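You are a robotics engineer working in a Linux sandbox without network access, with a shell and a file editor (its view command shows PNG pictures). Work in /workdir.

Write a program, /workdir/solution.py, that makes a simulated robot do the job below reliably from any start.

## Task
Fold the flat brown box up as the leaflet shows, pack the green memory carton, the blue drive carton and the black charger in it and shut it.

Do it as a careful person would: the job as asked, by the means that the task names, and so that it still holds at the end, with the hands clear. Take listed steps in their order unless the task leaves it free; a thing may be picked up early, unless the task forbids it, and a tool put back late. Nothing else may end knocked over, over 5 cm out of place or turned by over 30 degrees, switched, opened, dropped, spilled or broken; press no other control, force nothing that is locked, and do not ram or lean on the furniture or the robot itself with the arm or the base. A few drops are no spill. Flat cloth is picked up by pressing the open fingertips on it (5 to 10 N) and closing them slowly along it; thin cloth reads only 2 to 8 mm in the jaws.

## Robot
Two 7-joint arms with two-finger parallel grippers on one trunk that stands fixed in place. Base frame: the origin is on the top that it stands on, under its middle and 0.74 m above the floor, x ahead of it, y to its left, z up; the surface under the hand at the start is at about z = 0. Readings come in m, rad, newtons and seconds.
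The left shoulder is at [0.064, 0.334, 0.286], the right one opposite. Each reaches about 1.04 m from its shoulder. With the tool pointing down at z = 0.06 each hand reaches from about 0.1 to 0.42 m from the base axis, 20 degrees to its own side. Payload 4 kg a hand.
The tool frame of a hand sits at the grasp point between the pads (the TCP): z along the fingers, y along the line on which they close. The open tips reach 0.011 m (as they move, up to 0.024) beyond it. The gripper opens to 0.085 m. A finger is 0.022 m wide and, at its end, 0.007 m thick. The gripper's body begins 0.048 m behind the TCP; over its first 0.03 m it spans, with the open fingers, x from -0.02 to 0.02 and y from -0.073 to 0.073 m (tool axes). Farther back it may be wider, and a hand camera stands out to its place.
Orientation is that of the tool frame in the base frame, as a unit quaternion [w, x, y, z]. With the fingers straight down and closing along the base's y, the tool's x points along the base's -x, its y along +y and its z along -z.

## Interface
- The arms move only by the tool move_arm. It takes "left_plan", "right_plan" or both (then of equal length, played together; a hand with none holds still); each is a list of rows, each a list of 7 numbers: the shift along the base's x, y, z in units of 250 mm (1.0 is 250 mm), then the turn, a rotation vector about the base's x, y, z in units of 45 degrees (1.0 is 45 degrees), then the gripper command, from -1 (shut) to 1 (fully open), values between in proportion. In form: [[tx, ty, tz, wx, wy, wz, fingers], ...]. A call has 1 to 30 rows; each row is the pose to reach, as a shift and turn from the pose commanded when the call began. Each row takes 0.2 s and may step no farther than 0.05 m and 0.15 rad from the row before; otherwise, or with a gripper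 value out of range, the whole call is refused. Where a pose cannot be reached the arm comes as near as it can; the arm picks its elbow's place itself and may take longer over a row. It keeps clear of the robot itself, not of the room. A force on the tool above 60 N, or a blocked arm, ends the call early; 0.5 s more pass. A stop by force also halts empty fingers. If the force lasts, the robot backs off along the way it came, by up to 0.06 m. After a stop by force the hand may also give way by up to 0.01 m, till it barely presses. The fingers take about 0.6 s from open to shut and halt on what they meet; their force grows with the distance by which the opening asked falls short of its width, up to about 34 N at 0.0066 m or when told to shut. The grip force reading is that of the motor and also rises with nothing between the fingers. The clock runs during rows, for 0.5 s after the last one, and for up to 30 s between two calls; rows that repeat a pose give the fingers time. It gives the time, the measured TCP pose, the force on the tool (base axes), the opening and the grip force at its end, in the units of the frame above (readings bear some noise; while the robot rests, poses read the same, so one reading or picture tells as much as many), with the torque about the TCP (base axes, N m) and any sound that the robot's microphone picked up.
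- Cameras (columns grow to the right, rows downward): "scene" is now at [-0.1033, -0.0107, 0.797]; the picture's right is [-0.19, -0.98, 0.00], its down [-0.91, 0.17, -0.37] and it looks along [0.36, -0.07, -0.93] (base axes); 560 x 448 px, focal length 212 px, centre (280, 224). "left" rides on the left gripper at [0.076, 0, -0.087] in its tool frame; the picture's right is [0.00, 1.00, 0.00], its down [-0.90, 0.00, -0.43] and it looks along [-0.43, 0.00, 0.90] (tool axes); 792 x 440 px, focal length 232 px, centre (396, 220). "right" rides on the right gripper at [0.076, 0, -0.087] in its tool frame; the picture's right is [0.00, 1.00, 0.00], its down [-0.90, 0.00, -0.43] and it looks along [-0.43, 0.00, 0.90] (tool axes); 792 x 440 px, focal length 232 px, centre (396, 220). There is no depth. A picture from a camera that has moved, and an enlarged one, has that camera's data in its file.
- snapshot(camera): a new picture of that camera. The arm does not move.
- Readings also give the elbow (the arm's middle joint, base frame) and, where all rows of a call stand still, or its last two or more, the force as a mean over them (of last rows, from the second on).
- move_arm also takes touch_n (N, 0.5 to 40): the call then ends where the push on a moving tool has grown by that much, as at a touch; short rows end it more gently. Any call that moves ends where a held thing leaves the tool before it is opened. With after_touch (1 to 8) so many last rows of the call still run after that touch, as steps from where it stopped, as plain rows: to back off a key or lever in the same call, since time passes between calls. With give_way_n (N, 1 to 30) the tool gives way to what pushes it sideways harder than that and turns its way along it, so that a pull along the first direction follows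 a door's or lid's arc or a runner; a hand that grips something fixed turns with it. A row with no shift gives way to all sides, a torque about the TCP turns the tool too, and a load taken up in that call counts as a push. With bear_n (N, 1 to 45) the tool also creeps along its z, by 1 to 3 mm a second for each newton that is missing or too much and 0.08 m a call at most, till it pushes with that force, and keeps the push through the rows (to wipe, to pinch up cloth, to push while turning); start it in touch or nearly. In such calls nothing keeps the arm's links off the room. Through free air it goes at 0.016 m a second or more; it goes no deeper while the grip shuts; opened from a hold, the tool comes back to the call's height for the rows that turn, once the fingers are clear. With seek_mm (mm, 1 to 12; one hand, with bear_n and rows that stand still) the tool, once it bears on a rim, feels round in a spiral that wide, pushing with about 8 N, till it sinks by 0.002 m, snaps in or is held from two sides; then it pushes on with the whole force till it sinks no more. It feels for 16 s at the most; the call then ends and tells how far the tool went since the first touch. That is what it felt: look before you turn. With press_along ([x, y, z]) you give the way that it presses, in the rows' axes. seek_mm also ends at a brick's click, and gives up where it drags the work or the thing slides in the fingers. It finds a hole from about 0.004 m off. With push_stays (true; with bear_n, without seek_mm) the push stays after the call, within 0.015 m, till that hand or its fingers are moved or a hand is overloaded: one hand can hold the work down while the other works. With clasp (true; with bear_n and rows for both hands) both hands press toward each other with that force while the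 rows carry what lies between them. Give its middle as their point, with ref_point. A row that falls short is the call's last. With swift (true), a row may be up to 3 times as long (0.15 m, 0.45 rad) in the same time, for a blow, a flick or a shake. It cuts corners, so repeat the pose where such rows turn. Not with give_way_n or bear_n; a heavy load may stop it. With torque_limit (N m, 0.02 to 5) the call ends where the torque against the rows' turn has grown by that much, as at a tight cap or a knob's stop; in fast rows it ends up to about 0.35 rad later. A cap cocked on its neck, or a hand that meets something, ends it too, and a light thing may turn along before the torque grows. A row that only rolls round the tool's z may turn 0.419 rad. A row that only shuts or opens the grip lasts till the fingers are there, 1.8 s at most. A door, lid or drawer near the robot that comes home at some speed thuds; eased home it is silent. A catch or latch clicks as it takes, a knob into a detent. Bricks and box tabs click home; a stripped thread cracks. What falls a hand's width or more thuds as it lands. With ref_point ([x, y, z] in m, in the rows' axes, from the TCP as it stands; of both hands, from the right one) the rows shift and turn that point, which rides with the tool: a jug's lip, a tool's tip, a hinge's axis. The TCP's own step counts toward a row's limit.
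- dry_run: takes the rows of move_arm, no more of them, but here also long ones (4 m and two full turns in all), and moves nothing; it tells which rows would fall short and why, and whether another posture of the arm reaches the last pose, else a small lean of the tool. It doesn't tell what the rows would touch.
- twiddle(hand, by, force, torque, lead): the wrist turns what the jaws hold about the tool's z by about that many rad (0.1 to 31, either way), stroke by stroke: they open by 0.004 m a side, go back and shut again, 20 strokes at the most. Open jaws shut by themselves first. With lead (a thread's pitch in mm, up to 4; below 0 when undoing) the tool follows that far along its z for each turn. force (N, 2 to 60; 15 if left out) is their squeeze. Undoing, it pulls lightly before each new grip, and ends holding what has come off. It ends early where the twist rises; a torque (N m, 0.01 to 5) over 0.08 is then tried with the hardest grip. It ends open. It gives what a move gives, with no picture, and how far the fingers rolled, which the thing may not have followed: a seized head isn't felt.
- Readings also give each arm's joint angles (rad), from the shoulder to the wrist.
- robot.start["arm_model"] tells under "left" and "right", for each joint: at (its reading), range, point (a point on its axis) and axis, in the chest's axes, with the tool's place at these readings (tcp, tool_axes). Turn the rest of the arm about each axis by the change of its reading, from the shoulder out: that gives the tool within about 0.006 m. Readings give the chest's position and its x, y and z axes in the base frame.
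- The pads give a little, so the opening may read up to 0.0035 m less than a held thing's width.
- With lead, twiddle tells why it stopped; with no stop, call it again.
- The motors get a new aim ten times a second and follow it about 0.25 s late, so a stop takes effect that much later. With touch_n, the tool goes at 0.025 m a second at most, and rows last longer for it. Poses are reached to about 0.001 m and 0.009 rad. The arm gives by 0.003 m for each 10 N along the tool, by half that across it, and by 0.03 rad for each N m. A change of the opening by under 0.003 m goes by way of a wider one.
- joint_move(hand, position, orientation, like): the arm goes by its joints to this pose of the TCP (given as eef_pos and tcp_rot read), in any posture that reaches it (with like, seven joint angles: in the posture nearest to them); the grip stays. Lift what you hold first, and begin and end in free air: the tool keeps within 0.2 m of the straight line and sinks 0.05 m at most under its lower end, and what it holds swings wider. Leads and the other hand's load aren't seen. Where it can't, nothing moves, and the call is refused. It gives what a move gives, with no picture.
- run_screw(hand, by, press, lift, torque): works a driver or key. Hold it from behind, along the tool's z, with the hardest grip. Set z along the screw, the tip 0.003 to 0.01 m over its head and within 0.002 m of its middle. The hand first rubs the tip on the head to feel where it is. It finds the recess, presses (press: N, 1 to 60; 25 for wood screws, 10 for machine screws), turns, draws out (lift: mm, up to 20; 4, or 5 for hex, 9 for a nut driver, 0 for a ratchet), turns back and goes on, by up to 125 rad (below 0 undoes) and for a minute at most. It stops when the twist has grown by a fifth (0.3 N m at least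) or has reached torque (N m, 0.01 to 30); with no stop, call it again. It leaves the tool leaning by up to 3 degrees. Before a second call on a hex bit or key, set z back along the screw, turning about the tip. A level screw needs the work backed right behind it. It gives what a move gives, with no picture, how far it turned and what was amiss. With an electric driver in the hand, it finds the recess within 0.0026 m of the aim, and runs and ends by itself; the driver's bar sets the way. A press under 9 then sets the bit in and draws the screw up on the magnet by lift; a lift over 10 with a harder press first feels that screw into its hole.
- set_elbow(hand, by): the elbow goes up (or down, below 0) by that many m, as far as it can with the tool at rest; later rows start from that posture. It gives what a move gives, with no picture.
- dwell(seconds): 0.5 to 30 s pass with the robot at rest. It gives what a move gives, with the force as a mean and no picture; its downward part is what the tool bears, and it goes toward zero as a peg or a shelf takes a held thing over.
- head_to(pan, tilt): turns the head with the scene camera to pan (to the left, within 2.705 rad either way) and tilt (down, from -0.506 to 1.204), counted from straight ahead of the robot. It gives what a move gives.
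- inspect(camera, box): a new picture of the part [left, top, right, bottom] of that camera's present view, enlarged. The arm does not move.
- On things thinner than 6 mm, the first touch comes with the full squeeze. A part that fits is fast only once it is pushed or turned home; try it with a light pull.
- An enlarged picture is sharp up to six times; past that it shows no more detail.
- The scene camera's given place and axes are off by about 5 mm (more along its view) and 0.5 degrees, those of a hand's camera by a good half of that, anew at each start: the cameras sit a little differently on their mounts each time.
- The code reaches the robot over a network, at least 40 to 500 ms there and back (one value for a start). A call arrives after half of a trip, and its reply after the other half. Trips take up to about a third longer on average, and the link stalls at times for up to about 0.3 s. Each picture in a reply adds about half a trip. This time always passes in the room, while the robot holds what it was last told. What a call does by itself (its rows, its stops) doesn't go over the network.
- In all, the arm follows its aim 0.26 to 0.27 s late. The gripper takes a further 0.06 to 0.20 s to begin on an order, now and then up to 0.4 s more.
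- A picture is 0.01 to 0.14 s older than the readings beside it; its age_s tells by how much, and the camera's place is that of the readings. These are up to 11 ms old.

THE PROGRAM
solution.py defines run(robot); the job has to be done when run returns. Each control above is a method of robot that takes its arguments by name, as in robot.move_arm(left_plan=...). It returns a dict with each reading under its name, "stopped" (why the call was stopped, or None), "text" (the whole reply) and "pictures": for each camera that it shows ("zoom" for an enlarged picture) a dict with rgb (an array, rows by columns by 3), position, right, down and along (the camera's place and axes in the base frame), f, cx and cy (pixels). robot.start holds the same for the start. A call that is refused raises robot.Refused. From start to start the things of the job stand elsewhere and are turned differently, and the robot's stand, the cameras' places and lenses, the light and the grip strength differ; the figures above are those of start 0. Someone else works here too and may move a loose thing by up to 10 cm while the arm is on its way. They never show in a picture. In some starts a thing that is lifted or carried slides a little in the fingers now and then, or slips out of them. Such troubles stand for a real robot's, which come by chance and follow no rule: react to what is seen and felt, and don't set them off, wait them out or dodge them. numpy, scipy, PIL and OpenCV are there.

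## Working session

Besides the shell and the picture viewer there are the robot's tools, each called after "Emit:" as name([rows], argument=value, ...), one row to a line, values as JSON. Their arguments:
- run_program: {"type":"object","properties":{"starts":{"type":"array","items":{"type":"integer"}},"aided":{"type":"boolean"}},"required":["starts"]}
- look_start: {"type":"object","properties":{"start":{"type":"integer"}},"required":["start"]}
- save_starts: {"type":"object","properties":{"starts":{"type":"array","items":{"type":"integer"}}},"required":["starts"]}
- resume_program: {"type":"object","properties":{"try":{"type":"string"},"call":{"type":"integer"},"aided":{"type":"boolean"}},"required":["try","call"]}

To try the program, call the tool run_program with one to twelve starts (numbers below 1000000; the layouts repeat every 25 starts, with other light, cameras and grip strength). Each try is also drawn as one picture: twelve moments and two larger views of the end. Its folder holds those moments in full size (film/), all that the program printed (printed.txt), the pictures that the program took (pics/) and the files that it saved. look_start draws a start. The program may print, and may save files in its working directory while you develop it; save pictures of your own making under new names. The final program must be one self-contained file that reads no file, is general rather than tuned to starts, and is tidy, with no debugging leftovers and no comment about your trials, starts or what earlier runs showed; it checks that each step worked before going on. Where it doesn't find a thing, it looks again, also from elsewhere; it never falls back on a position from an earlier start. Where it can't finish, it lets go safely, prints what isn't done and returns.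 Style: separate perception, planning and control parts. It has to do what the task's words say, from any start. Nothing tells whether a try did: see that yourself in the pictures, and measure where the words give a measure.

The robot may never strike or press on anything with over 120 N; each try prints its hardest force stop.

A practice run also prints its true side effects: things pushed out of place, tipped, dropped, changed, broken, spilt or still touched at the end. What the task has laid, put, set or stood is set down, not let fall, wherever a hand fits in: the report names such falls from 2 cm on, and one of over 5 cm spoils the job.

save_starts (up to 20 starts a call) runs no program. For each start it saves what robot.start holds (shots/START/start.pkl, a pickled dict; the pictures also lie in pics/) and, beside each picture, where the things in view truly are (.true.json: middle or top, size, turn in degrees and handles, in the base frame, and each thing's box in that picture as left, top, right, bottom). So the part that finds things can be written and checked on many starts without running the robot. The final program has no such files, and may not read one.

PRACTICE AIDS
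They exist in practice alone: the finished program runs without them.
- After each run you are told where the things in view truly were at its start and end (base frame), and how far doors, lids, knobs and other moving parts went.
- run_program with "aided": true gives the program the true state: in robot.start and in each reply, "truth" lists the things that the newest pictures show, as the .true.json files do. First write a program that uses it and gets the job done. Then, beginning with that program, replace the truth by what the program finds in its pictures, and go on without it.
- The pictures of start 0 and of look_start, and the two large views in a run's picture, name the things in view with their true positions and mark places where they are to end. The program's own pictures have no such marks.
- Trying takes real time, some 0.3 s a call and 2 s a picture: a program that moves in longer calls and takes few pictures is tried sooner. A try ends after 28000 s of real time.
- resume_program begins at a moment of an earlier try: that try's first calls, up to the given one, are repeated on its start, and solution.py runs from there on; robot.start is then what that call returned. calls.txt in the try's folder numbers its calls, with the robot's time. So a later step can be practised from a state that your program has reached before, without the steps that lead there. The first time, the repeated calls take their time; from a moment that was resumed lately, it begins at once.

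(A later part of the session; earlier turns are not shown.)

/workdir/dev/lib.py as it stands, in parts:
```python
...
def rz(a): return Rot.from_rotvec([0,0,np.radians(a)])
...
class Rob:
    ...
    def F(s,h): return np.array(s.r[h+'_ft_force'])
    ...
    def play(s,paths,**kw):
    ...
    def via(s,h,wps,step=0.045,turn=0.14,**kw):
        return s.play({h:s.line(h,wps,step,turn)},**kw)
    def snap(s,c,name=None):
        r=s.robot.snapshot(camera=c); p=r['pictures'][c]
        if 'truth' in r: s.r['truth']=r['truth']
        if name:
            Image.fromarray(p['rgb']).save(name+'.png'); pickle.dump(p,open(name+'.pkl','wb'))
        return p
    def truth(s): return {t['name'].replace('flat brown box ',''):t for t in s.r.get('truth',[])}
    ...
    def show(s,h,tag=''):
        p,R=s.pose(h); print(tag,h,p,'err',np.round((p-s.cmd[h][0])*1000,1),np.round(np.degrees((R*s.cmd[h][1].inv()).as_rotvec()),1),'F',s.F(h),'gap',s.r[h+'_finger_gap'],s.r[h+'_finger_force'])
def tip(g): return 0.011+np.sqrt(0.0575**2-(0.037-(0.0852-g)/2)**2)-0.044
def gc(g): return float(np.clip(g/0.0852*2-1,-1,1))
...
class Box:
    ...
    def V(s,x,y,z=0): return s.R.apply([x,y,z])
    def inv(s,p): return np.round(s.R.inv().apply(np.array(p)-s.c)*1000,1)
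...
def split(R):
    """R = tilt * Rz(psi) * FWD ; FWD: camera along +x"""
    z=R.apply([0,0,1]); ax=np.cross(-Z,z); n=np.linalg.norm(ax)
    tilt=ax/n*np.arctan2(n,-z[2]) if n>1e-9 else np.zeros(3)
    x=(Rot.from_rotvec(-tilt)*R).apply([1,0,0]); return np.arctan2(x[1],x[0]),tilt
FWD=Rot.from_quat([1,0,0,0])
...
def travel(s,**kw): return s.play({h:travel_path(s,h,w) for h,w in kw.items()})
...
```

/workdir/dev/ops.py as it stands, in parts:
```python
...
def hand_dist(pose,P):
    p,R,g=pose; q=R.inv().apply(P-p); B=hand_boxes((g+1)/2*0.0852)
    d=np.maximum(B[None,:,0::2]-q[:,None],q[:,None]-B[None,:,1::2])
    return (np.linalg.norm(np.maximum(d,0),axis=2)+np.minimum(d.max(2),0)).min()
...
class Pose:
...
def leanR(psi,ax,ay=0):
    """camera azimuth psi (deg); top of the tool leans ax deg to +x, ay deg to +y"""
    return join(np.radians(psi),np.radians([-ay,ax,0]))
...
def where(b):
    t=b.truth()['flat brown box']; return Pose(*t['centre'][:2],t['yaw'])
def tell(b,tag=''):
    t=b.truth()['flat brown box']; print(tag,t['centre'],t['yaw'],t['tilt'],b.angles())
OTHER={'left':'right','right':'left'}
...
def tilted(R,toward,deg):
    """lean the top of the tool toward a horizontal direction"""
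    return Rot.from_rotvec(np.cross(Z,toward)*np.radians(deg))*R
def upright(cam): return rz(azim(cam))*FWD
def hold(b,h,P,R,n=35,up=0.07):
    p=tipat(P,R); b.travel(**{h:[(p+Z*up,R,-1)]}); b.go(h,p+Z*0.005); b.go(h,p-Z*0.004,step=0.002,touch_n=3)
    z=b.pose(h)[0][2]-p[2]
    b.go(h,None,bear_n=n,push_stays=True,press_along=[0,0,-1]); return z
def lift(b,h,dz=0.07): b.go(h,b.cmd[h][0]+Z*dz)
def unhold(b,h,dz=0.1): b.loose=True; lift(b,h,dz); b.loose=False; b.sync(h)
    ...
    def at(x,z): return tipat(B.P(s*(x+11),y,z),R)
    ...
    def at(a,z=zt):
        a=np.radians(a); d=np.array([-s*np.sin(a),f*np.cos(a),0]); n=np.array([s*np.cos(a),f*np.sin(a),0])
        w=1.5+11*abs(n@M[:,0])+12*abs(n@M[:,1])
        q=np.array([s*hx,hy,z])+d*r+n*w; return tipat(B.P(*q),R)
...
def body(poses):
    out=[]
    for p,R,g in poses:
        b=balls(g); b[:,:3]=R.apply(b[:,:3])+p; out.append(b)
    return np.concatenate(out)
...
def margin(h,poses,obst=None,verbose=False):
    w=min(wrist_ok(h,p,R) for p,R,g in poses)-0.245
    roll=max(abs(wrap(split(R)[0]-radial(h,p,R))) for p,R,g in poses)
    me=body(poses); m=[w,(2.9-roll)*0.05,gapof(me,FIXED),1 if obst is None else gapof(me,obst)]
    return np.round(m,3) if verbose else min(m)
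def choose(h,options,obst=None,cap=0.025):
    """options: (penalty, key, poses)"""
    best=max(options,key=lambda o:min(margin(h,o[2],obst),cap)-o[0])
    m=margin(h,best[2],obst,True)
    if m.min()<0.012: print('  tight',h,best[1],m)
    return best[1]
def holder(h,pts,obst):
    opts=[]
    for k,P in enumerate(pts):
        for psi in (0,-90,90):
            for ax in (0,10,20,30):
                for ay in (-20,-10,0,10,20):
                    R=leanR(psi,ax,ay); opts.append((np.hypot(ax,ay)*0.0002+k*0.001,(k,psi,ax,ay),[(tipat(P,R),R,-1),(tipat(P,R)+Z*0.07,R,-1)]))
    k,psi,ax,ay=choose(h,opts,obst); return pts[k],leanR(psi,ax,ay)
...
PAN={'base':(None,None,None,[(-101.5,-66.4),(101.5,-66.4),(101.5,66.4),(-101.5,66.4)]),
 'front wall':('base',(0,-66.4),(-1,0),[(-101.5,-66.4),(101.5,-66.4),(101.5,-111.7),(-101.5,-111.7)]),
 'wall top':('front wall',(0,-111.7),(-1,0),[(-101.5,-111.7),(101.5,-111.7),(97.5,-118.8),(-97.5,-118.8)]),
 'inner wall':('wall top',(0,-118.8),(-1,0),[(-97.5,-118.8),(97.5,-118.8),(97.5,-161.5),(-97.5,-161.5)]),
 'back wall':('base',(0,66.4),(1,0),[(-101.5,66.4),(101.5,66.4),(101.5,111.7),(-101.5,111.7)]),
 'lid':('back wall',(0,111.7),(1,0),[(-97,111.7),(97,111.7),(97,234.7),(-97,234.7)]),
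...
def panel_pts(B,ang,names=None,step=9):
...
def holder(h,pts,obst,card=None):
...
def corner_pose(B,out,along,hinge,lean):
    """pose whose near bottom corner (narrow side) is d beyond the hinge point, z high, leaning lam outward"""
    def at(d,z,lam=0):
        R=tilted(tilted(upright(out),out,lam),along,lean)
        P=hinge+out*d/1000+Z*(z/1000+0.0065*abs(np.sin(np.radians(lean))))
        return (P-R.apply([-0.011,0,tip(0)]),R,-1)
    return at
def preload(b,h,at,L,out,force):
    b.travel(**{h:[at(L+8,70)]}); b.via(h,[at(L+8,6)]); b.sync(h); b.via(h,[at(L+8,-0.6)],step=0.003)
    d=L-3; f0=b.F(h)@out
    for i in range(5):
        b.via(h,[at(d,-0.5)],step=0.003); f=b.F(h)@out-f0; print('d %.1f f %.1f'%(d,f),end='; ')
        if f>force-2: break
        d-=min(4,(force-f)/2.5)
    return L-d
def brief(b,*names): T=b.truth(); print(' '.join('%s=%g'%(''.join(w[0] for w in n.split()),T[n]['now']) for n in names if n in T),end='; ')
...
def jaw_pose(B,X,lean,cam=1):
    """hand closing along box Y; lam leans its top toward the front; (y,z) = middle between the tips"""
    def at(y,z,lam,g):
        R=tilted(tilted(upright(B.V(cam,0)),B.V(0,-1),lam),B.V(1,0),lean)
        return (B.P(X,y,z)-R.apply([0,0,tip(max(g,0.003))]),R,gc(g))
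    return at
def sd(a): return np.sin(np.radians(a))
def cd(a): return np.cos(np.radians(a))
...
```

```bash
cd /workdir && tail -9 runs/037_start7/calls.txt | tr '\n' ';'
cat >> dev/ops.py <<'E'
def front_pinch(B,X=0,lean=17):
    J=jaw_pose(B,X,lean); return lambda z,g: J(-63,z,0,g)
def tray_pose(B,s,th,g,back=0,Y=5,z=26,lam=55,cam=-1):
    """pinch on side wall s with the tray rolled up by th about the back crease"""
    R=tilted(upright(B.V(0,cam)),B.V(0,-1),lam); H=B.P(0,66.4,1.5); Q=Rot.from_rotvec(-np.radians(th)*B.V(1,0))
    p=B.P(s*101.5,Y,z)-R.apply([0,0,tip(0.003)+back/1000])
    return (H+Q.apply(p-H),Q*R,gc(g))
def table_fold(b,h,at,L,out,top,name,wait=6,r=None,pre=9):
    p=preload(b,h,at,L,out,pre); r0=L-p; r=r or L-11
    b.play({h:[at((r0+(r-r0)*a/45)*cd(a),(r0+(r-r0)*a/45)*sd(a)-0.5) for a in (2,4,7,10,14,18,22,26,30,35,40,45)]}); brief(b,name)
    arc=lambda a: at(r*cd(a)+1.5*sd(a),r*sd(a)+1.5-1.5*cd(a))
    b.play({h:[arc(a) for a in np.linspace(50,top,14)]}); brief(b,name); print(b.F(h),end=' ')
    b.r=b.robot.dwell(seconds=wait)
    b.play({h:[arc(a) for a in np.linspace(top,60,8)]}); lift(b,h); brief(b,name); print()
E
cat > solution.py <<'E'
import sys; sys.path.insert(0,'/workdir/dev')
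from ops import *
def run(robot):
    b=Rob(robot); b.g['left']=b.g['right']=-1
    unhold(b,'right',0.05); unhold(b,'left',0.12); b.snap('scene'); B=where(b); h='right'
    b.travel(left=[([0.3,0.2,0.2],FWD,-1)])
    f=front_pinch(B); b.via(h,[f(75,0.04),f(22,0.04)]); b.via(h,[f(22,0)])
    G=Pose(0.25,-0.12,0); f=front_pinch(G); b.via(h,[f(22,0)],step=0.02); b.via(h,[f(22,0.04)]); b.via(h,[f(90,0.04)]); tell(b)
    B=where(b)
    path=[tray_pose(B,1,t,0) for t in np.linspace(0,94,15)]
    print(margin(h,path,None,True))
    P,R=holder('left',[B.P(-30,190,3),B.P(-45,200,3)],body(path)); hold(b,'left',P,R,25); print(B.inv(P),split(R))
    p=tray_pose(B,1,0,0.04,45); b.travel(right=[(p[0]+Z*0.05,p[1],p[2]),p]); b.via(h,[tray_pose(B,1,0,0.04)]); b.via(h,[path[0]]); b.show(h)
    for k in (0,5,10):
        b.play({h:path[k:k+5]}); brief(b,'back wall','lid','right back ear','right side'); print(b.F(h),b.truth()['flat brown box']['tilt'])
    b.r=robot.dwell(seconds=8); b.snap('scene')
    b.play({h:[tray_pose(B,1,t,0) for t in np.linspace(90,52,7)]}); print(b.F(h))
    b.via(h,[tray_pose(B,1,52,0.04)]); b.via(h,[tray_pose(B,1,52,0.04,60)]); tell(b)
    unhold(b,'left'); b.r=robot.dwell(seconds=3); tell(b)
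E
```

```text
178 367.7 s move_arm;179 367.7 s snapshot;180 369.4 s move_arm;181 371.2 s move_arm;182 372.2 s move_arm;183 373.2 s move_arm;184 374.2 s move_arm;185 375.4 s move_arm;186 376.2 s move_arm;
```

Emit:
resume_program(try="runs/037_start7", call=185, aided=true)

```text
start 7: the program ran to its end; ended at 427 s after 26 calls; force stops 0; side effects: none; picture: runs/038_start7/film.png
truly, at the start (base frame, m): flat brown box middle [0.209, 0.06, 0.002], turned 96.0 degrees; green memory carton middle [0.183, -0.207, 0.009], turned -156.0 degrees; flat brown box inside top [0.207, 0.06, 0.003], turned 96.0 degrees; blue drive carton middle [0.061, -0.209, 0.009], turned -80.0 degrees; black charger middle [0.19, 0.451, 0.012], turned -146.0 degrees; flat brown box left front ear middle [0.313, -0.053, 0.002], turned to -0.0 degrees (shut 90.0, open 0.0); flat brown box inner wall middle [0.349, 0.075, 0.002], turned to -0.0 degrees (shut 90.0, open 0.0); flat brown box wall top middle [0.324, 0.072, 0.002], turned to -0.0 degrees (shut 90.0, open 0.0); flat brown box left side middle [0.222, -0.063, 0.002], turned to 0.0 degrees (shut 90.0, open 0.0); flat brown box front wall middle [0.298, 0.07, 0.002], turned to -0.0 degrees (shut 90.0, open 0.0); flat brown box right front ear middle [0.287, 0.193, 0.002], turned to -0.0 degrees (shut 90.0, open 0.0)
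truly, at the end (base frame, m): flat brown box middle [0.255, -0.105, 0.047], turned 2.0 degrees; green memory carton middle [0.125, -0.207, 0.009], turned -168.0 degrees; flat brown box inside top [0.255, -0.103, 0.047], turned 2.0 degrees; blue drive carton middle [0.058, -0.209, 0.009], turned -78.0 degrees; black charger middle [0.19, 0.451, 0.012], turned -146.0 degrees; flat brown box right side middle [0.356, -0.085, 0.064], turned to 90.4 degrees (shut 90.0, open 0.0); flat brown box wall top middle [0.256, -0.121, 0.123], turned to 90.5 degrees (shut 90.0, open 0.0); flat brown box inner wall middle [0.257, -0.133, 0.104], turned to 88.6 degrees (shut 90.0, open 0.0); flat brown box front wall middle [0.257, -0.138, 0.109], turned to 89.4 degrees (shut 90.0, open 0.0); flat brown box lid middle [0.249, 0.05, 0.002], turned to -0.0 degrees (shut 90.0, open 0.0); flat brown box lid flap middle [0.246, 0.13, 0.002], turned to 0.2 degrees (shut 90.0, open 0.0); flat brown box right back ear middle [0.329, -0.04, 0.019], turned to 87.8 degrees (shut 90.0, open 0.0); flat brown box left lid wing middle [0.135, 0.048, 0.002], turned to 0.2 degrees (shut 90.0, open 0.0); flat brown box left back ear middle [0.177, -0.046, 0.02], turned to 87.3 degrees (shut 90.0, open 0.0); flat brown box back wall middle [0.253, -0.034, 0.002], turned to 43.0 degrees (shut 90.0, open 0.0); flat brown box left side middle [0.153, -0.094, 0.064], turned to 89.3 degrees (shut 90.0, open 0.0)
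truly, parts that move: flat brown box left front ear turns from 90 (shut) to 0 (open) degrees: -0 at the start, -0 to 90.8 on the way, 89.6 at the end; flat brown box inner wall turns from 90 (shut) to 0 (open) degrees: -0 at the start, -0 to 102.2 on the way, 88.6 at the end; flat brown box wall top turns from 90 (shut) to 0 (open) degrees: -0 at the start, -0 to 91.9 on the way, 90.5 at the end; flat brown box left side turns from 90 (shut) to 0 (open) degrees: 0 at the start, 0 to 89.5 on the way, 89.3 at the end; flat brown box front wall turns from 90 (shut) to 0 (open) degrees: -0 at the start, -0 to 90.6 on the way, 89.4 at the end; flat brown box right front ear turns from 90 (shut) to 0 (open) degrees: -0 at the start, -0 to 90.8 on the way, 89.6 at the end; flat brown box right back ear turns from 90 (shut) to 0 (open) degrees: 81.7 at the start, 81.7 to 89.3 on the way, 87.8 at the end; flat brown box back wall turns from 90 (shut) to 0 (open) degrees: 1.1 at the start, -0.1 to 56.9 on the way, 43 at the end
 [0.256, -0.123, 0.002] 2.0 0 bw=-0 fw=89.4 iw=88.5 lbe=83.1 lfe=89.6 ls=89.5 lf=0 rbe=81.7 rfe=89.6 rs=89.5 wt=90.6
[0.06  0.015 0.205 1.   ]
[-45. 200.   3.] (np.float64(-1.5707963267948963), array([0., 0., 0.]))
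 right [ 0.3581 -0.1374  0.0397] err [ 0.1 -3.  -0.3] [-0.2 -0.4  0.3] F [ 2.3  1.  -0.1] gap 0.0028 22.4
bw=21.8 l=2.7 rbe=82 rs=89.7; [ 1.6 -4.7  3.8] 25
bw=56.9 l=0 rbe=87.2 rs=89.7; [ 2.5 -6.5  3.7] 57
l=-0.1 rbe=89.3 rs=89.6; [  0.  -11.1  16.9] 87
[ 3.8 -0.4  4. ]
 [0.255, -0.105, 0.047] 2.0 43 bw=43 fw=89.4 iw=88.6 lbe=87.3 llw=0.2 lid=0 lf=0.2 rbe=87.8 rfe=89.6 rs=90.4 wt=90.5
 [0.255, -0.105, 0.047] 2.0 43 bw=43 fw=89.4 iw=88.6 lbe=87.3 llw=0.2 lid=-0 lf=0.2 rbe=87.8 rfe=89.6 rs=90.4 wt=90.5
```

```bash
cd /workdir && tail -2 runs/038_start7/calls.txt | tr '\n' ';'
cat >> dev/ops.py <<'E'
def lid_frame(b):
    T=b.truth(); yaw=T['flat brown box']['yaw']; c=np.array(T['lid']['centre'])-rz(yaw).apply([0,0.1732,0]); return Pose(c[0],c[1],yaw)
def run_fold(b,B,h,name,hinge,out,L,top,spots,wait=6,card=None):
    along=np.cross(Z,out)
    def poses(l): at=corner_pose(B,out,along,hinge,l); return [at(L+8,70),at(L+8,0),at(0,L),at(-L,8),at(L/2,90)]
    l=choose(h,[(abs(l)*0.0003+(0 if card is None else 3*max(0,0.012-min(hand_dist(p,card) for p in poses(l)))),l,poses(l)) for l in range(-24,25,4)])
    at=corner_pose(B,out,along,hinge,l); b.travel(**{h:[at(L+8,150)]})
    P,R=holder(OTHER[h],spots,body(poses(l)),card); print('lean',l,B.inv(P),np.degrees(split(R)[1]),end=' ')
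    hold(b,OTHER[h],P,R,35,up=0.14); table_fold(b,h,at,L,out,top,name,wait); unhold(b,OTHER[h],0.14)
def tipped_pts(B,th):
    P=panel_pts(B,{n:90 for n in PAN if 'lid' not in n and n!='back wall'},[n for n in PAN if 'lid' not in n and n!='back wall'])
    H=B.P(0,66.4,1.5); return H+Rot.from_rotvec(-np.radians(th)*B.V(1,0)).apply(P-H)
E
cat > solution.py <<'E'
import sys; sys.path.insert(0,'/workdir/dev')
from ops import *
def run(robot):
    b=Rob(robot); b.g['left']=-1; b.snap('scene'); B=lid_frame(b); card=tipped_pts(B,43)
    b.travel(right=[([0.36,-0.15,0.2],FWD,-1)],left=[([0.3,0.22,0.2],FWD,-1)])
    run_fold(b,B,'right','right lid wing',B.P(97,186,0),B.V(1,0),36,160,[B.P(-40,200,3),B.P(-30,190,3)],card=card); tell(b)
    b.travel(right=[([0.36,-0.15,0.2],FWD,-1)],left=[([0.3,0.22,0.2],FWD,-1)])
    run_fold(b,B,'right','left lid wing',B.P(-97,186,0),B.V(-1,0),36,160,[B.P(40,200,3),B.P(30,190,3)],card=card); tell(b)
    b.travel(right=[([0.36,-0.15,0.2],FWD,-1)],left=[([0.3,0.22,0.2],FWD,-1)])
    card=np.concatenate([card,panel_pts(B,{'left lid wing':90,'right lid wing':90},['left lid wing','right lid wing'])])
    run_fold(b,B,'left','lid flap',B.P(0,234.7,0),B.V(0,1),36.3,172,[B.P(0,135,3),B.P(30,135,3)],card=card); tell(b)
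    b.snap('scene')
E
```

```text
210 423.6 s move_arm;211 427.1 s dwell;
```

Emit:
resume_program(try="runs/038_start7", call=211, aided=true)

```text
start 7: the program ran to its end; ended at 450 s after 14 calls; force stops 0; side effects: spares box lid is still touched; spares box right dust is still touched; picture: runs/039_start7/film.png
truly, at the start (base frame, m): flat brown box middle [0.209, 0.06, 0.002], turned 96.0 degrees; green memory carton middle [0.183, -0.207, 0.009], turned -156.0 degrees; flat brown box inside top [0.207, 0.06, 0.003], turned 96.0 degrees; blue drive carton middle [0.061, -0.209, 0.009], turned -80.0 degrees; black charger middle [0.19, 0.451, 0.012], turned -146.0 degrees; flat brown box left front ear middle [0.313, -0.053, 0.002], turned to -0.0 degrees (shut 90.0, open 0.0); flat brown box inner wall middle [0.349, 0.075, 0.002], turned to -0.0 degrees (shut 90.0, open 0.0); flat brown box wall top middle [0.324, 0.072, 0.002], turned to -0.0 degrees (shut 90.0, open 0.0); flat brown box left side middle [0.222, -0.063, 0.002], turned to 0.0 degrees (shut 90.0, open 0.0); flat brown box front wall middle [0.298, 0.07, 0.002], turned to -0.0 degrees (shut 90.0, open 0.0); flat brown box right front ear middle [0.287, 0.193, 0.002], turned to -0.0 degrees (shut 90.0, open 0.0)
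truly, at the end (base frame, m): flat brown box middle [0.255, -0.105, 0.047], turned 2.0 degrees; green memory carton middle [0.125, -0.207, 0.009], turned -168.0 degrees; flat brown box inside top [0.255, -0.103, 0.047], turned 2.0 degrees; blue drive carton middle [0.058, -0.209, 0.009], turned -78.0 degrees; black charger middle [0.19, 0.451, 0.012], turned -146.0 degrees; flat brown box right lid wing middle [0.359, 0.057, 0.012], turned to 36.9 degrees (shut 90.0, open 0.0); flat brown box lid middle [0.249, 0.05, 0.001], turned to -0.0 degrees (shut 90.0, open 0.0); flat brown box lid flap middle [0.246, 0.13, 0.001], turned to 0.3 degrees (shut 90.0, open 0.0); flat brown box left lid wing middle [0.135, 0.048, 0.001], turned to 0.3 degrees (shut 90.0, open 0.0); flat brown box right back ear middle [0.329, -0.04, 0.019], turned to 87.8 degrees (shut 90.0, open 0.0); flat brown box back wall middle [0.252, -0.034, 0.002], turned to 43.0 degrees (shut 90.0, open 0.0); flat brown box left back ear middle [0.176, -0.046, 0.02], turned to 87.3 degrees (shut 90.0, open 0.0); flat brown box right side middle [0.356, -0.086, 0.064], turned to 90.3 degrees (shut 90.0, open 0.0); flat brown box left side middle [0.153, -0.094, 0.064], turned to 89.2 degrees (shut 90.0, open 0.0); flat brown box wall top middle [0.256, -0.121, 0.123], turned to 90.5 degrees (shut 90.0, open 0.0); flat brown box inner wall middle [0.256, -0.133, 0.104], turned to 88.6 degrees (shut 90.0, open 0.0)
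truly, parts that move: flat brown box left front ear turns from 90 (shut) to 0 (open) degrees: -0 at the start, -0 to -0 on the way, -0 at the end; flat brown box inner wall turns from 90 (shut) to 0 (open) degrees: -0 at the start, -0 to 91.2 on the way, 88.6 at the end; flat brown box wall top turns from 90 (shut) to 0 (open) degrees: -0 at the start, -0 to 91.9 on the way, 90.5 at the end; flat brown box left side turns from 90 (shut) to 0 (open) degrees: 0 at the start, 0 to 89.5 on the way, 89.2 at the end; flat brown box front wall turns from 90 (shut) to 0 (open) degrees: -0 at the start, -0 to 90.6 on the way, 89.4 at the end; flat brown box right front ear turns from 90 (shut) to 0 (open) degrees: -0 at the start, -0 to 90.6 on the way, 89.6 at the end; flat brown box right back ear turns from 90 (shut) to 0 (open) degrees: 81.7 at the start, 81.7 to 89.3 on the way, 87.8 at the end; flat brown box back wall turns from 90 (shut) to 0 (open) degrees: 1.1 at the start, -0.1 to 56.5 on the way, 43 at the end
  tight left (0, -90, 0, 10) [ 0.006  0.113  0.092 -0.004]
lean 0 [-40. 200.   3.] [-10.  -0.   0.] d 33.0 f 6.0; d 31.8 f 5.7; d 30.5 f 8.3; SHORT right [0.386  0.067  0.0458] err [11.8 -0.2  4.4] [ 0.4 -1.4 -0.4] F [15.4 -0.7  6.2] gap 0.0 17.9
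[ 0.53  0.88 -0.61  1.6   0.65  0.85 -1.38]  , tilt: [0.154, 1.201]
```

```bash
cd /workdir && python - <<'E'
s=open('dev/ops.py').read()
a=s.index('def table_fold'); e=s.index('def lid_frame')
s=s[:a]+'''def table_fold(b,h,at,L,out,top,name,wait=6,r=None,pre=9):
    p=preload(b,h,at,L,out,pre); r0=L-p; r=r or L-10; b.loose=True
    b.play({h:[at(r0*cd(a),r0*sd(a)-0.5) for a in (2,4,7,10,14,18,22,26,30,35,40,45,50,55)]}); brief(b,name); print(b.F(h),end=' ')
    def arc(a): q=np.interp(a,[55,90],[r0,r]); return at(q*cd(a)+1.5*sd(a),q*sd(a)+1.5-1.5*cd(a))
    for a0,a1 in((60,100),(108,top)):
        b.play({h:[arc(a) for a in np.linspace(a0,a1,8)]}); brief(b,name); print(b.F(h),end=' ')
    b.r=b.robot.dwell(seconds=wait); b.loose=False
    b.play({h:[arc(a) for a in np.linspace(top,60,8)]}); lift(b,h); brief(b,name); print()
'''+s[e:]
open('dev/ops.py','w').write(s)
E
```

```text
(no output)
```

Emit:
resume_program(try="runs/038_start7", call=211, aided=true)

```text
start 7: the program ran to its end; ended at 480 s after 23 calls; force stops 0; side effects: none; picture: runs/040_start7/film.png
truly, at the start (base frame, m): flat brown box middle [0.209, 0.06, 0.002], turned 96.0 degrees; green memory carton middle [0.183, -0.207, 0.009], turned -156.0 degrees; flat brown box inside top [0.207, 0.06, 0.003], turned 96.0 degrees; blue drive carton middle [0.061, -0.209, 0.009], turned -80.0 degrees; black charger middle [0.19, 0.451, 0.012], turned -146.0 degrees; flat brown box left front ear middle [0.313, -0.053, 0.002], turned to -0.0 degrees (shut 90.0, open 0.0); flat brown box inner wall middle [0.349, 0.075, 0.002], turned to -0.0 degrees (shut 90.0, open 0.0); flat brown box wall top middle [0.324, 0.072, 0.002], turned to -0.0 degrees (shut 90.0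, open 0.0); flat brown box left side middle [0.222, -0.063, 0.002], turned to 0.0 degrees (shut 90.0, open 0.0); flat brown box front wall middle [0.298, 0.07, 0.002], turned to -0.0 degrees (shut 90.0, open 0.0); flat brown box right front ear middle [0.287, 0.193, 0.002], turned to -0.0 degrees (shut 90.0, open 0.0)
truly, at the end (base frame, m): flat brown box middle [0.255, -0.105, 0.047], turned 2.0 degrees; green memory carton middle [0.125, -0.207, 0.009], turned -168.0 degrees; flat brown box inside top [0.255, -0.103, 0.047], turned 2.0 degrees; blue drive carton middle [0.058, -0.209, 0.009], turned -78.0 degrees; black charger middle [0.19, 0.451, 0.012], turned -146.0 degrees; flat brown box right lid wing middle [0.345, 0.057, 0.018], turned to 93.3 degrees (shut 90.0, open 0.0); flat brown box left lid wing middle [0.135, 0.048, 0.002], turned to 0.3 degrees (shut 90.0, open 0.0); flat brown box lid flap middle [0.246, 0.13, 0.002], turned to 0.4 degrees (shut 90.0, open 0.0); flat brown box lid middle [0.249, 0.05, 0.002], turned to -0.0 degrees (shut 90.0, open 0.0); flat brown box left side middle [0.153, -0.094, 0.064], turned to 89.2 degrees (shut 90.0, open 0.0); flat brown box left back ear middle [0.176, -0.046, 0.02], turned to 87.2 degrees (shut 90.0, open 0.0); flat brown box right back ear middle [0.329, -0.04, 0.02], turned to 87.8 degrees (shut 90.0, open 0.0); flat brown box back wall middle [0.252, -0.034, 0.002], turned to 43.0 degrees (shut 90.0, open 0.0); flat brown box right side middle [0.356, -0.086, 0.064], turned to 90.2 degrees (shut 90.0, open 0.0); flat brown box wall top middle [0.256, -0.121, 0.123], turned to 90.5 degrees (shut 90.0, open 0.0); flat brown box inner wall middle [0.256, -0.133, 0.104], turned to 88.6 degrees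 (shut 90.0, open 0.0)
truly, parts that move: flat brown box left front ear turns from 90 (shut) to 0 (open) degrees: -0 at the start, -0 to -0 on the way, -0 at the end; flat brown box inner wall turns from 90 (shut) to 0 (open) degrees: -0 at the start, -0 to 88.6 on the way, 88.6 at the end; flat brown box wall top turns from 90 (shut) to 0 (open) degrees: -0 at the start, -0 to 90.5 on the way, 90.5 at the end; flat brown box left side turns from 90 (shut) to 0 (open) degrees: 0 at the start, 0 to 89.3 on the way, 89.2 at the end; flat brown box front wall turns from 90 (shut) to 0 (open) degrees: -0 at the start, -0 to 89.4 on the way, 89.4 at the end; flat brown box right front ear turns from 90 (shut) to 0 (open) degrees: -0 at the start, -0 to -0 on the way, -0 at the end; flat brown box right side turns from 90 (shut) to 0 (open) degrees: 90.3 at the start, 90.2 to 90.3 on the way, 90.2 at the end; flat brown box lid turns from 90 (shut) to 0 (open) degrees: -0 at the start, -0 to -0 on the way, -0 at the end
  tight left (0, -90, 0, 10) [ 0.006  0.113  0.092 -0.004]
lean 0 [-40. 200.   3.] [-10.  -0.   0.] d 33.0 f 4.7; d 31.3 f 6.5; d 30.3 f 8.0; rlw=50.1; [8.  2.  3.9] rlw=91.4; [ 4.6 -1.1  1.1] rlw=157.1; [ 2.1 -1.7  3.5] rlw=93.3; 
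 [0.255, -0.105, 0.047] 2.0 43 bw=43 fw=89.4 lbe=87.2 llw=0.3 ls=89.2 lid=-0 lf=0.4 rbe=87.8 rlw=93.3 rs=90.2 wt=90.5
lean -24 [ 40. 200.   3.] [10. 10. -0.] SHORT left [0.2941 0.1102 0.1771] err [ 1.9 36.2  7.6] [-2.4 -2.5 -0. ] F [-0.6  0.3  0.1] gap 0.0 22.3
[ 0.8   0.33  0.05  1.94 -0.01  1.06 -0.74]  , tilt: [0.154, 1.201]
```

```bash
cd /workdir && tail -8 runs/040_start7/calls.txt | tr '\n' ';'
cat >> dev/ops.py <<'E'
def corner_pose(B,out,along,hinge,lean,cam=1,lam0=0):
    def at(d,z,lam=lam0):
        R=tilted(tilted(upright(out*cam),out,lam),along,lean)
        P=hinge+out*d/1000+Z*(z/1000+0.0065*abs(np.sin(np.radians(lean))))
        return (P-R.apply([-0.011*cam,0,tip(0)]),R,-1)
    return at
E
cat > solution.py <<'E'
import sys; sys.path.insert(0,'/workdir/dev')
from ops import *
def run(robot):
    b=Rob(robot); b.g['left']=b.g['right']=-1; b.snap('scene'); B=lid_frame(b)
    hold(b,'right',B.P(50,185,3),leanR(0,20,-12),up=0.14)
    out=B.V(-1,0); at=corner_pose(B,out,B.V(0,1),B.P(-97,195,0),0,-1); b.travel(left=[at(44,150)])
    table_fold(b,'left',at,36,out,155,'left lid wing'); unhold(b,'right',0.14)
    hold(b,'right',B.P(20,150,3),leanR(0,12,-10),up=0.14)
    out=B.V(0,1); at=corner_pose(B,out,B.V(1,0),B.P(0,234.7,0),0,1,6); b.travel(left=[at(44,150)])
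    table_fold(b,'left',at,36.3,out,175,'lid flap'); unhold(b,'right',0.14); tell(b)
    b.snap('scene')
E
```

```text
227 455.3 s move_arm;228 461.8 s dwell;229 464.1 s move_arm;230 465.8 s move_arm;231 467.2 s move_arm;232 471.2 s move_arm;233 477.2 s move_arm;234 479.6 s move_arm;
```

Emit:
resume_program(try="runs/040_start7", call=232, aided=true)

```text
start 7: the program ran to its end; ended at 514 s after 24 calls; force stops 0; side effects: spares box lid is still touched; picture: runs/041_start7/film.png
truly, at the start (base frame, m): flat brown box middle [0.209, 0.06, 0.002], turned 96.0 degrees; green memory carton middle [0.183, -0.207, 0.009], turned -156.0 degrees; flat brown box inside top [0.207, 0.06, 0.003], turned 96.0 degrees; blue drive carton middle [0.061, -0.209, 0.009], turned -80.0 degrees; black charger middle [0.19, 0.451, 0.012], turned -146.0 degrees; flat brown box left front ear middle [0.313, -0.053, 0.002], turned to -0.0 degrees (shut 90.0, open 0.0); flat brown box inner wall middle [0.349, 0.075, 0.002], turned to -0.0 degrees (shut 90.0, open 0.0); flat brown box wall top middle [0.324, 0.072, 0.002], turned to -0.0 degrees (shut 90.0, open 0.0); flat brown box left side middle [0.222, -0.063, 0.002], turned to 0.0 degrees (shut 90.0, open 0.0); flat brown box front wall middle [0.298, 0.07, 0.002], turned to -0.0 degrees (shut 90.0, open 0.0); flat brown box right front ear middle [0.287, 0.193, 0.002], turned to -0.0 degrees (shut 90.0, open 0.0)
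truly, at the end (base frame, m): flat brown box middle [0.256, -0.104, 0.047], turned 2.0 degrees; green memory carton middle [0.125, -0.207, 0.009], turned -168.0 degrees; flat brown box inside top [0.256, -0.102, 0.047], turned 2.0 degrees; blue drive carton middle [0.058, -0.209, 0.009], turned -78.0 degrees; black charger middle [0.19, 0.451, 0.012], turned -146.0 degrees; flat brown box lid middle [0.25, 0.051, 0.001], turned to 0.2 degrees (shut 90.0, open 0.0); flat brown box back wall middle [0.253, -0.033, 0.001], turned to 43.0 degrees (shut 90.0, open 0.0); flat brown box lid flap middle [0.247, 0.13, 0.002], turned to 0.4 degrees (shut 90.0, open 0.0); flat brown box right lid wing middle [0.346, 0.057, 0.018], turned to 92.3 degrees (shut 90.0, open 0.0); flat brown box right back ear middle [0.329, -0.039, 0.019], turned to 87.7 degrees (shut 90.0, open 0.0); flat brown box left back ear middle [0.177, -0.045, 0.02], turned to 87.2 degrees (shut 90.0, open 0.0); flat brown box left lid wing middle [0.152, 0.05, 0.018], turned to 89.1 degrees (shut 90.0, open 0.0); flat brown box right side middle [0.356, -0.085, 0.064], turned to 90.2 degrees (shut 90.0, open 0.0); flat brown box left side middle [0.153, -0.093, 0.064], turned to 89.2 degrees (shut 90.0, open 0.0); flat brown box wall top middle [0.256, -0.12, 0.123], turned to 90.4 degrees (shut 90.0, open 0.0); flat brown box front wall middle [0.257, -0.137, 0.109], turned to 89.4 degrees (shut 90.0, open 0.0)
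truly, parts that move: flat brown box left front ear turns from 90 (shut) to 0 (open) degrees: -0 at the start, -0 to -0 on the way, -0 at the end; flat brown box inner wall turns from 90 (shut) to 0 (open) degrees: -0 at the start, -0 to -0 on the way, -0 at the end; flat brown box wall top turns from 90 (shut) to 0 (open) degrees: -0 at the start, -0 to 90.5 on the way, 90.4 at the end; flat brown box left side turns from 90 (shut) to 0 (open) degrees: 0 at the start, 0 to 89.3 on the way, 89.2 at the end; flat brown box front wall turns from 90 (shut) to 0 (open) degrees: -0 at the start, -0 to 89.4 on the way, 89.4 at the end; flat brown box right front ear turns from 90 (shut) to 0 (open) degrees: -0 at the start, -0 to -0 on the way, -0 at the end; flat brown box right side turns from 90 (shut) to 0 (open) degrees: 90.3 at the start, 90.2 to 90.3 on the way, 90.2 at the end; flat brown box lid turns from 90 (shut) to 0 (open) degrees: -0 at the start, -0 to 0.2 on the way, 0.2 at the end
d 33.0 f 8.4; llw=50.3; [-10.9   1.4   6.6] llw=94.6; [-0.6  5.1 27.7] llw=150; [-0.3  0.7  4.2] llw=89.1; 
SHORT left [0.2429 0.1682 0.0691] err [-1.9 -1.  40.2] [ 0.  -0.2 -0. ] F [0.2 0.1 0.2] gap 0.0 22.4
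[ 0.36  0.37 -0.31  2.53  0.18  0.19 -2.44]  , tilt: [0.154, 1.201]
```

```bash
cd /workdir && tail -4 runs/041_start7/calls.txt | tr '\n' ';'
cat > solution.py <<'E'
import sys; sys.path.insert(0,'/workdir/dev')
from ops import *
def run(robot):
    b=Rob(robot); b.g['left']=b.g['right']=-1; b.snap('scene'); B=lid_frame(b)
    out=B.V(0,1); at=corner_pose(B,out,B.V(1,0),B.P(0,234.7,0),12,1,0); b.travel(left=[at(44,150)])
    table_fold(b,'left',at,36.3,out,175,'lid flap',r=28); unhold(b,'right',0.14); tell(b)
    b.snap('scene')
E
```

```text
253 507.3 s move_arm;254 510.5 s move_arm;255 511.5 s move_arm;256 513.5 s move_arm;
```

Emit:
resume_program(try="runs/041_start7", call=254, aided=true)

```text
start 7: the program ran to its end; ended at 538 s after 15 calls; force stops 0; side effects: none; picture: runs/042_start7/film.png
truly, at the start (base frame, m): flat brown box middle [0.209, 0.06, 0.002], turned 96.0 degrees; green memory carton middle [0.183, -0.207, 0.009], turned -156.0 degrees; flat brown box inside top [0.207, 0.06, 0.003], turned 96.0 degrees; blue drive carton middle [0.061, -0.209, 0.009], turned -80.0 degrees; black charger middle [0.19, 0.451, 0.012], turned -146.0 degrees; flat brown box left front ear middle [0.313, -0.053, 0.002], turned to -0.0 degrees (shut 90.0, open 0.0); flat brown box inner wall middle [0.349, 0.075, 0.002], turned to -0.0 degrees (shut 90.0, open 0.0); flat brown box wall top middle [0.324, 0.072, 0.002], turned to -0.0 degrees (shut 90.0, open 0.0); flat brown box left side middle [0.222, -0.063, 0.002], turned to 0.0 degrees (shut 90.0, open 0.0); flat brown box front wall middle [0.298, 0.07, 0.002], turned to -0.0 degrees (shut 90.0, open 0.0); flat brown box right front ear middle [0.287, 0.193, 0.002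], turned to -0.0 degrees (shut 90.0, open 0.0)
truly, at the end (base frame, m): flat brown box middle [0.256, -0.104, 0.047], turned 2.0 degrees; green memory carton middle [0.125, -0.207, 0.009], turned -168.0 degrees; flat brown box inside top [0.256, -0.102, 0.047], turned 2.0 degrees; blue drive carton middle [0.058, -0.209, 0.009], turned -78.0 degrees; black charger middle [0.19, 0.451, 0.012], turned -146.0 degrees; flat brown box lid flap middle [0.247, 0.131, 0.002], turned to 0.1 degrees (shut 90.0, open 0.0); flat brown box wall top middle [0.257, -0.12, 0.123], turned to 90.4 degrees (shut 90.0, open 0.0); flat brown box lid middle [0.25, 0.051, 0.002], turned to 0.0 degrees (shut 90.0, open 0.0); flat brown box right lid wing middle [0.346, 0.058, 0.018], turned to 92.2 degrees (shut 90.0, open 0.0); flat brown box right back ear middle [0.33, -0.039, 0.02], turned to 87.7 degrees (shut 90.0, open 0.0); flat brown box right side middle [0.357, -0.085, 0.063], turned to 90.1 degrees (shut 90.0, open 0.0); flat brown box back wall middle [0.253, -0.033, 0.002], turned to 42.9 degrees (shut 90.0, open 0.0); flat brown box inner wall middle [0.257, -0.132, 0.104], turned to 88.7 degrees (shut 90.0, open 0.0); flat brown box front wall middle [0.257, -0.138, 0.109], turned to 89.4 degrees (shut 90.0, open 0.0); flat brown box left lid wing middle [0.152, 0.05, 0.018], turned to 88.3 degrees (shut 90.0, open 0.0); flat brown box left back ear middle [0.177, -0.045, 0.02], turned to 87.2 degrees (shut 90.0, open 0.0)
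truly, parts that move: flat brown box left front ear turns from 90 (shut) to 0 (open) degrees: -0 at the start, -0 to -0 on the way, -0 at the end; flat brown box inner wall turns from 90 (shut) to 0 (open) degrees: -0 at the start, -0 to 88.7 on the way, 88.7 at the end; flat brown box wall top turns from 90 (shut) to 0 (open) degrees: -0 at the start, -0 to 90.5 on the way, 90.4 at the end; flat brown box left side turns from 90 (shut) to 0 (open) degrees: 0 at the start, 0 to 89.2 on the way, 89.2 at the end; flat brown box front wall turns from 90 (shut) to 0 (open) degrees: -0 at the start, -0 to 89.4 on the way, 89.4 at the end; flat brown box right front ear turns from 90 (shut) to 0 (open) degrees: -0 at the start, -0 to -0 on the way, -0 at the end; flat brown box right side turns from 90 (shut) to 0 (open) degrees: 90.2 at the start, 90.1 to 90.2 on the way, 90.1 at the end; flat brown box right back ear turns from 90 (shut) to 0 (open) degrees: 87.8 at the start, 87.7 to 87.8 on the way, 87.7 at the end
d 33.3 f 4.8; d 31.6 f 8.4; lf=0.1; [-1.2  0.9 -0.6] lf=0.1; [-0.2 -0.5  0.7] lf=0.1; [-2.1  3.7  1.5] lf=0.1; 
 [0.256, -0.104, 0.047] 2.0 43 bw=42.9 fw=89.4 iw=88.7 lbe=87.2 llw=88.3 lid=0 lf=0.1 rbe=87.7 rlw=92.2 rs=90.1 wt=90.4
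```

```bash
cd /workdir && sed -i "s/'lid flap',r=28)/'lid flap',r=26,pre=16)/" solution.py
```

```text
(no output)
```

Emit:
resume_program(try="runs/041_start7", call=254, aided=true)

```text
start 7: the program ran to its end; ended at 539 s after 16 calls; force stops 0; side effects: none; picture: runs/043_start7/film.png
truly, at the start (base frame, m): flat brown box middle [0.209, 0.06, 0.002], turned 96.0 degrees; green memory carton middle [0.183, -0.207, 0.009], turned -156.0 degrees; flat brown box inside top [0.207, 0.06, 0.003], turned 96.0 degrees; blue drive carton middle [0.061, -0.209, 0.009], turned -80.0 degrees; black charger middle [0.19, 0.451, 0.012], turned -146.0 degrees; flat brown box left front ear middle [0.313, -0.053, 0.002], turned to -0.0 degrees (shut 90.0, open 0.0); flat brown box inner wall middle [0.349, 0.075, 0.002], turned to -0.0 degrees (shut 90.0, open 0.0); flat brown box wall top middle [0.324, 0.072, 0.002], turned to -0.0 degrees (shut 90.0, open 0.0); flat brown box left side middle [0.222, -0.063, 0.002], turned to 0.0 degrees (shut 90.0, open 0.0); flat brown box front wall middle [0.298, 0.07, 0.002], turned to -0.0 degrees (shut 90.0, open 0.0); flat brown box right front ear middle [0.287, 0.193, 0.002], turned to -0.0 degrees (shut 90.0, open 0.0)
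truly, at the end (base frame, m): flat brown box middle [0.256, -0.104, 0.047], turned 2.0 degrees; green memory carton middle [0.125, -0.207, 0.009], turned -168.0 degrees; flat brown box inside top [0.256, -0.102, 0.047], turned 2.0 degrees; blue drive carton middle [0.058, -0.209, 0.009], turned -78.0 degrees; black charger middle [0.19, 0.451, 0.012], turned -146.0 degrees; flat brown box lid flap middle [0.248, 0.11, 0.02], turned to 96.6 degrees (shut 90.0, open 0.0); flat brown box wall top middle [0.257, -0.12, 0.123], turned to 90.4 degrees (shut 90.0, open 0.0); flat brown box lid middle [0.25, 0.051, 0.002], turned to 0.0 degrees (shut 90.0, open 0.0); flat brown box right back ear middle [0.33, -0.039, 0.02], turned to 87.7 degrees (shut 90.0, open 0.0); flat brown box right lid wing middle [0.346, 0.058, 0.018], turned to 92.2 degrees (shut 90.0, open 0.0); flat brown box right side middle [0.357, -0.085, 0.063], turned to 90.1 degrees (shut 90.0, open 0.0); flat brown box back wall middle [0.253, -0.033, 0.002], turned to 42.9 degrees (shut 90.0, open 0.0); flat brown box inner wall middle [0.257, -0.132, 0.104], turned to 88.7 degrees (shut 90.0, open 0.0); flat brown box front wall middle [0.257, -0.138, 0.109], turned to 89.4 degrees (shut 90.0, open 0.0); flat brown box left lid wing middle [0.152, 0.05, 0.018], turned to 88.3 degrees (shut 90.0, open 0.0); flat brown box left back ear middle [0.177, -0.045, 0.02], turned to 87.2 degrees (shut 90.0, open 0.0)
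truly, parts that move: flat brown box left front ear turns from 90 (shut) to 0 (open) degrees: -0 at the start, -0 to -0 on the way, -0 at the end; flat brown box inner wall turns from 90 (shut) to 0 (open) degrees: -0 at the start, -0 to 88.7 on the way, 88.7 at the end; flat brown box wall top turns from 90 (shut) to 0 (open) degrees: -0 at the start, -0 to 90.4 on the way, 90.4 at the end; flat brown box left side turns from 90 (shut) to 0 (open) degrees: 0 at the start, 0 to 89.2 on the way, 89.2 at the end; flat brown box front wall turns from 90 (shut) to 0 (open) degrees: -0 at the start, -0 to 89.4 on the way, 89.4 at the end; flat brown box right front ear turns from 90 (shut) to 0 (open) degrees: -0 at the start, -0 to -0 on the way, -0 at the end; flat brown box lid turns from 90 (shut) to 0 (open) degrees: 0.2 at the start, 0 to 0.2 on the way, 0 at the end; flat brown box back wall turns from 90 (shut) to 0 (open) degrees: 43 at the start, 42.9 to 43 on the way, 42.9 at the end
d 33.3 f 2.5; d 29.3 f 11.8; d 27.6 f 15.3; lf=43.6; [ 2.1 17.1  9.7] lf=88; [-1.5  4.1 21.6] lf=162.3; [-0.6  0.7  4.8] lf=96.6; 
 [0.256, -0.104, 0.047] 2.0 43 bw=42.9 fw=89.4 lbe=87.2 llw=88.3 ls=89.2 lid=0 lf=96.6 rbe=87.7 rlw=92.2 rs=90.1 wt=90.4
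```

```bash
cd /workdir && tail -1 runs/043_start7/calls.txt
cat > solution.py <<'E'
import sys; sys.path.insert(0,'/workdir/dev')
from ops import *
N=('back wall','lid','lid flap','right lid wing','left lid wing')
def run(robot):
    b=Rob(robot); b.g['left']=b.g['right']=-1; b.snap('scene'); B=lid_frame(b); h='right'
    b.travel(left=[([0.33,0.25,0.25],FWD,-1)])
    b.travel(right=[tray_pose(B,1,43,0.04,90)]); b.via(h,[tray_pose(B,1,43,0.04)]); b.via(h,[tray_pose(B,1,43,0)])
    b.play({h:[tray_pose(B,1,t,0) for t in np.linspace(40,0,8)]}); b.show(h)
    b.via(h,[tray_pose(B,1,0,0.04)]); p=tray_pose(B,1,0,0.04,30); b.via(h,[p,(p[0]+Z*0.07,)]); b.snap('scene'); tell(b)
    B=where(b)
    hold(b,h,B.P(40,-68,48.3),leanR(0,17,-20),15,up=0.06)
    h='left'; at=corner_pose(B,B.V(0,1),B.V(1,0),B.P(-15,66.4,0),8,1,0)
    def p1(a,r=155): return at(r*cd(a)+1.5*sd(a),r*sd(a)+1.5)
    def p2(a,r=105): return at(r*cd(a)+1.5*sd(a)-1,r*sd(a)+46.8-1.5*cd(a),np.interp(a,[90,170],[0,15]))
    p=at(150,105,0); b.travel(left=[(p[0]+Z*0.08,p[1],-1),p])
    for f,a0,a1 in((p1,45,70),(p1,70,90),(p2,95,130),(p2,130,150),(p2,150,160),(p2,160,165),(p2,165,170),(p2,170,175),(p2,175,180),(p2,180,183)):
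        b.play({h:[f(a) for a in np.linspace(a0,a1,6)]}); print(a1,end=' '); brief(b,*N); print(b.F(h),b.r.get('heard',''))
        if a1==160: b.snap('scene')
    b.r=robot.dwell(seconds=8); print(b.F(h)); lift(b,h); tell(b); unhold(b,'right'); b.r=robot.dwell(seconds=10); tell(b)
E
```

```text
270 539.3 s snapshot
```

Emit:
resume_program(try="runs/043_start7", call=270, aided=true)

```text
start 7: the program ran to its end; ended at 579 s after 23 calls; force stops 0; side effects: spares box front is still touched; spares box roll is still touched; spares box lid is still touched; picture: runs/044_start7/film.png
truly, at the start (base frame, m): flat brown box middle [0.209, 0.06, 0.002], turned 96.0 degrees; green memory carton middle [0.183, -0.207, 0.009], turned -156.0 degrees; flat brown box inside top [0.207, 0.06, 0.003], turned 96.0 degrees; blue drive carton middle [0.061, -0.209, 0.009], turned -80.0 degrees; black charger middle [0.19, 0.451, 0.012], turned -146.0 degrees; flat brown box left front ear middle [0.313, -0.053, 0.002], turned to -0.0 degrees (shut 90.0, open 0.0); flat brown box inner wall middle [0.349, 0.075, 0.002], turned to -0.0 degrees (shut 90.0, open 0.0); flat brown box wall top middle [0.324, 0.072, 0.002], turned to -0.0 degrees (shut 90.0, open 0.0); flat brown box left side middle [0.222, -0.063, 0.002], turned to 0.0 degrees (shut 90.0, open 0.0); flat brown box front wall middle [0.298, 0.07, 0.002], turned to -0.0 degrees (shut 90.0, open 0.0); flat brown box right front ear middle [0.287, 0.193, 0.002], turned to -0.0 degrees (shut 90.0, open 0.0)
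truly, at the end (base frame, m): flat brown box middle [0.258, -0.123, 0.002], turned 3.0 degrees; green memory carton middle [0.125, -0.207, 0.009], turned -168.0 degrees; flat brown box inside top [0.258, -0.121, 0.003], turned 3.0 degrees; blue drive carton middle [0.058, -0.209, 0.009], turned -78.0 degrees; black charger middle [0.19, 0.451, 0.012], turned -146.0 degrees; flat brown box lid middle [0.258, -0.116, 0.064], turned to 72.4 degrees (shut 90.0, open 0.0); flat brown box lid flap middle [0.261, -0.178, 0.064], turned to 97.8 degrees (shut 90.0, open 0.0); flat brown box wall top middle [0.261, -0.186, 0.046], turned to 94.3 degrees (shut 90.0, open 0.0); flat brown box front wall middle [0.261, -0.189, 0.024], turned to 90.2 degrees (shut 90.0, open 0.0); flat brown box inner wall middle [0.261, -0.182, 0.024], turned to 85.6 degrees (shut 90.0, open 0.0); flat brown box right lid wing middle [0.355, -0.119, 0.049], turned to 92.2 degrees (shut 90.0, open 0.0); flat brown box left lid wing middle [0.161, -0.128, 0.049], turned to 88.3 degrees (shut 90.0, open 0.0); flat brown box right side middle [0.36, -0.118, 0.024], turned to 90.0 degrees (shut 90.0, open 0.0); flat brown box back wall middle [0.255, -0.057, 0.024], turned to 91.0 degrees (shut 90.0, open 0.0); flat brown box left side middle [0.157, -0.127, 0.024], turned to 89.7 degrees (shut 90.0, open 0.0); flat brown box left back ear middle [0.179, -0.067, 0.024], turned to 98.2 degrees (shut 90.0, open 0.0)
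truly, parts that move: flat brown box left front ear turns from 90 (shut) to 0 (open) degrees: -0 at the start, -0 to -0 on the way, -0 at the end; flat brown box inner wall turns from 90 (shut) to 0 (open) degrees: -0 at the start, -0 to 88.7 on the way, 85.6 at the end; flat brown box wall top turns from 90 (shut) to 0 (open) degrees: -0 at the start, -0 to 94.3 on the way, 94.3 at the end; flat brown box left side turns from 90 (shut) to 0 (open) degrees: 0 at the start, 0 to 89.7 on the way, 89.7 at the end; flat brown box front wall turns from 90 (shut) to 0 (open) degrees: -0 at the start, -0 to 90.2 on the way, 90.2 at the end; flat brown box right front ear turns from 90 (shut) to 0 (open) degrees: -0 at the start, -0 to -0 on the way, -0 at the end; flat brown box lid turns from 90 (shut) to 0 (open) degrees: 0.2 at the start, -0.1 to 72.5 on the way, 72.4 at the end; flat brown box back wall turns from 90 (shut) to 0 (open) degrees: 43 at the start, 41 to 91 on the way, 91 at the end
 right [ 0.3594 -0.1316  0.0431] err [1.4 1.9 3.1] [-0.2 -0.1 -0.3] F [0.3 1.5 4.1] gap 0.0028 23.3
 [0.258, -0.119, 0.002] 2.0 0 bw=41 iw=88.7 lbe=87.2 llw=88.3 ls=89.2 lid=-0.1 lf=96.6 rbe=87.7 rlw=92.2 rs=90 wt=90.4
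70 bw=67.3 l=3.4 lf=96.5 rlw=92.2 llw=88.3; [0.1 1.6 0.4] 
90 bw=84.1 l=5.7 lf=96.5 rlw=92.2 llw=88.3; [-1.   0.   0.1] 
130 bw=90.6 l=36.4 lf=96.5 rlw=92.2 llw=88.3; [-0.8  0.8  1.7] 
150 bw=90.6 l=57 lf=96.5 rlw=92.2 llw=88.3; [1.2 0.7 1.1] 
160 bw=90.5 l=67.7 lf=99.6 rlw=92.2 llw=88.3; [-0.3  0.3  0.3] 
165 bw=90.5 l=72.5 lf=97.6 rlw=92.2 llw=88.3; [0.2 0.3 1.4] 
170 bw=90.6 l=72.5 lf=97.7 rlw=92.2 llw=88.3; [-3.8  8.9 19.6] 
SHORT left [ 0.2457 -0.1376  0.0963] err [-0.9  4.  17.6] [-0.5  0.1 -0.3] F [-6.6 15.1 33.5] gap 0.0 18.1
[ 0.96  0.62 -0.11  1.82 -0.35  0.56 -2.38]  , tilt: [0.154, 1.201]
```

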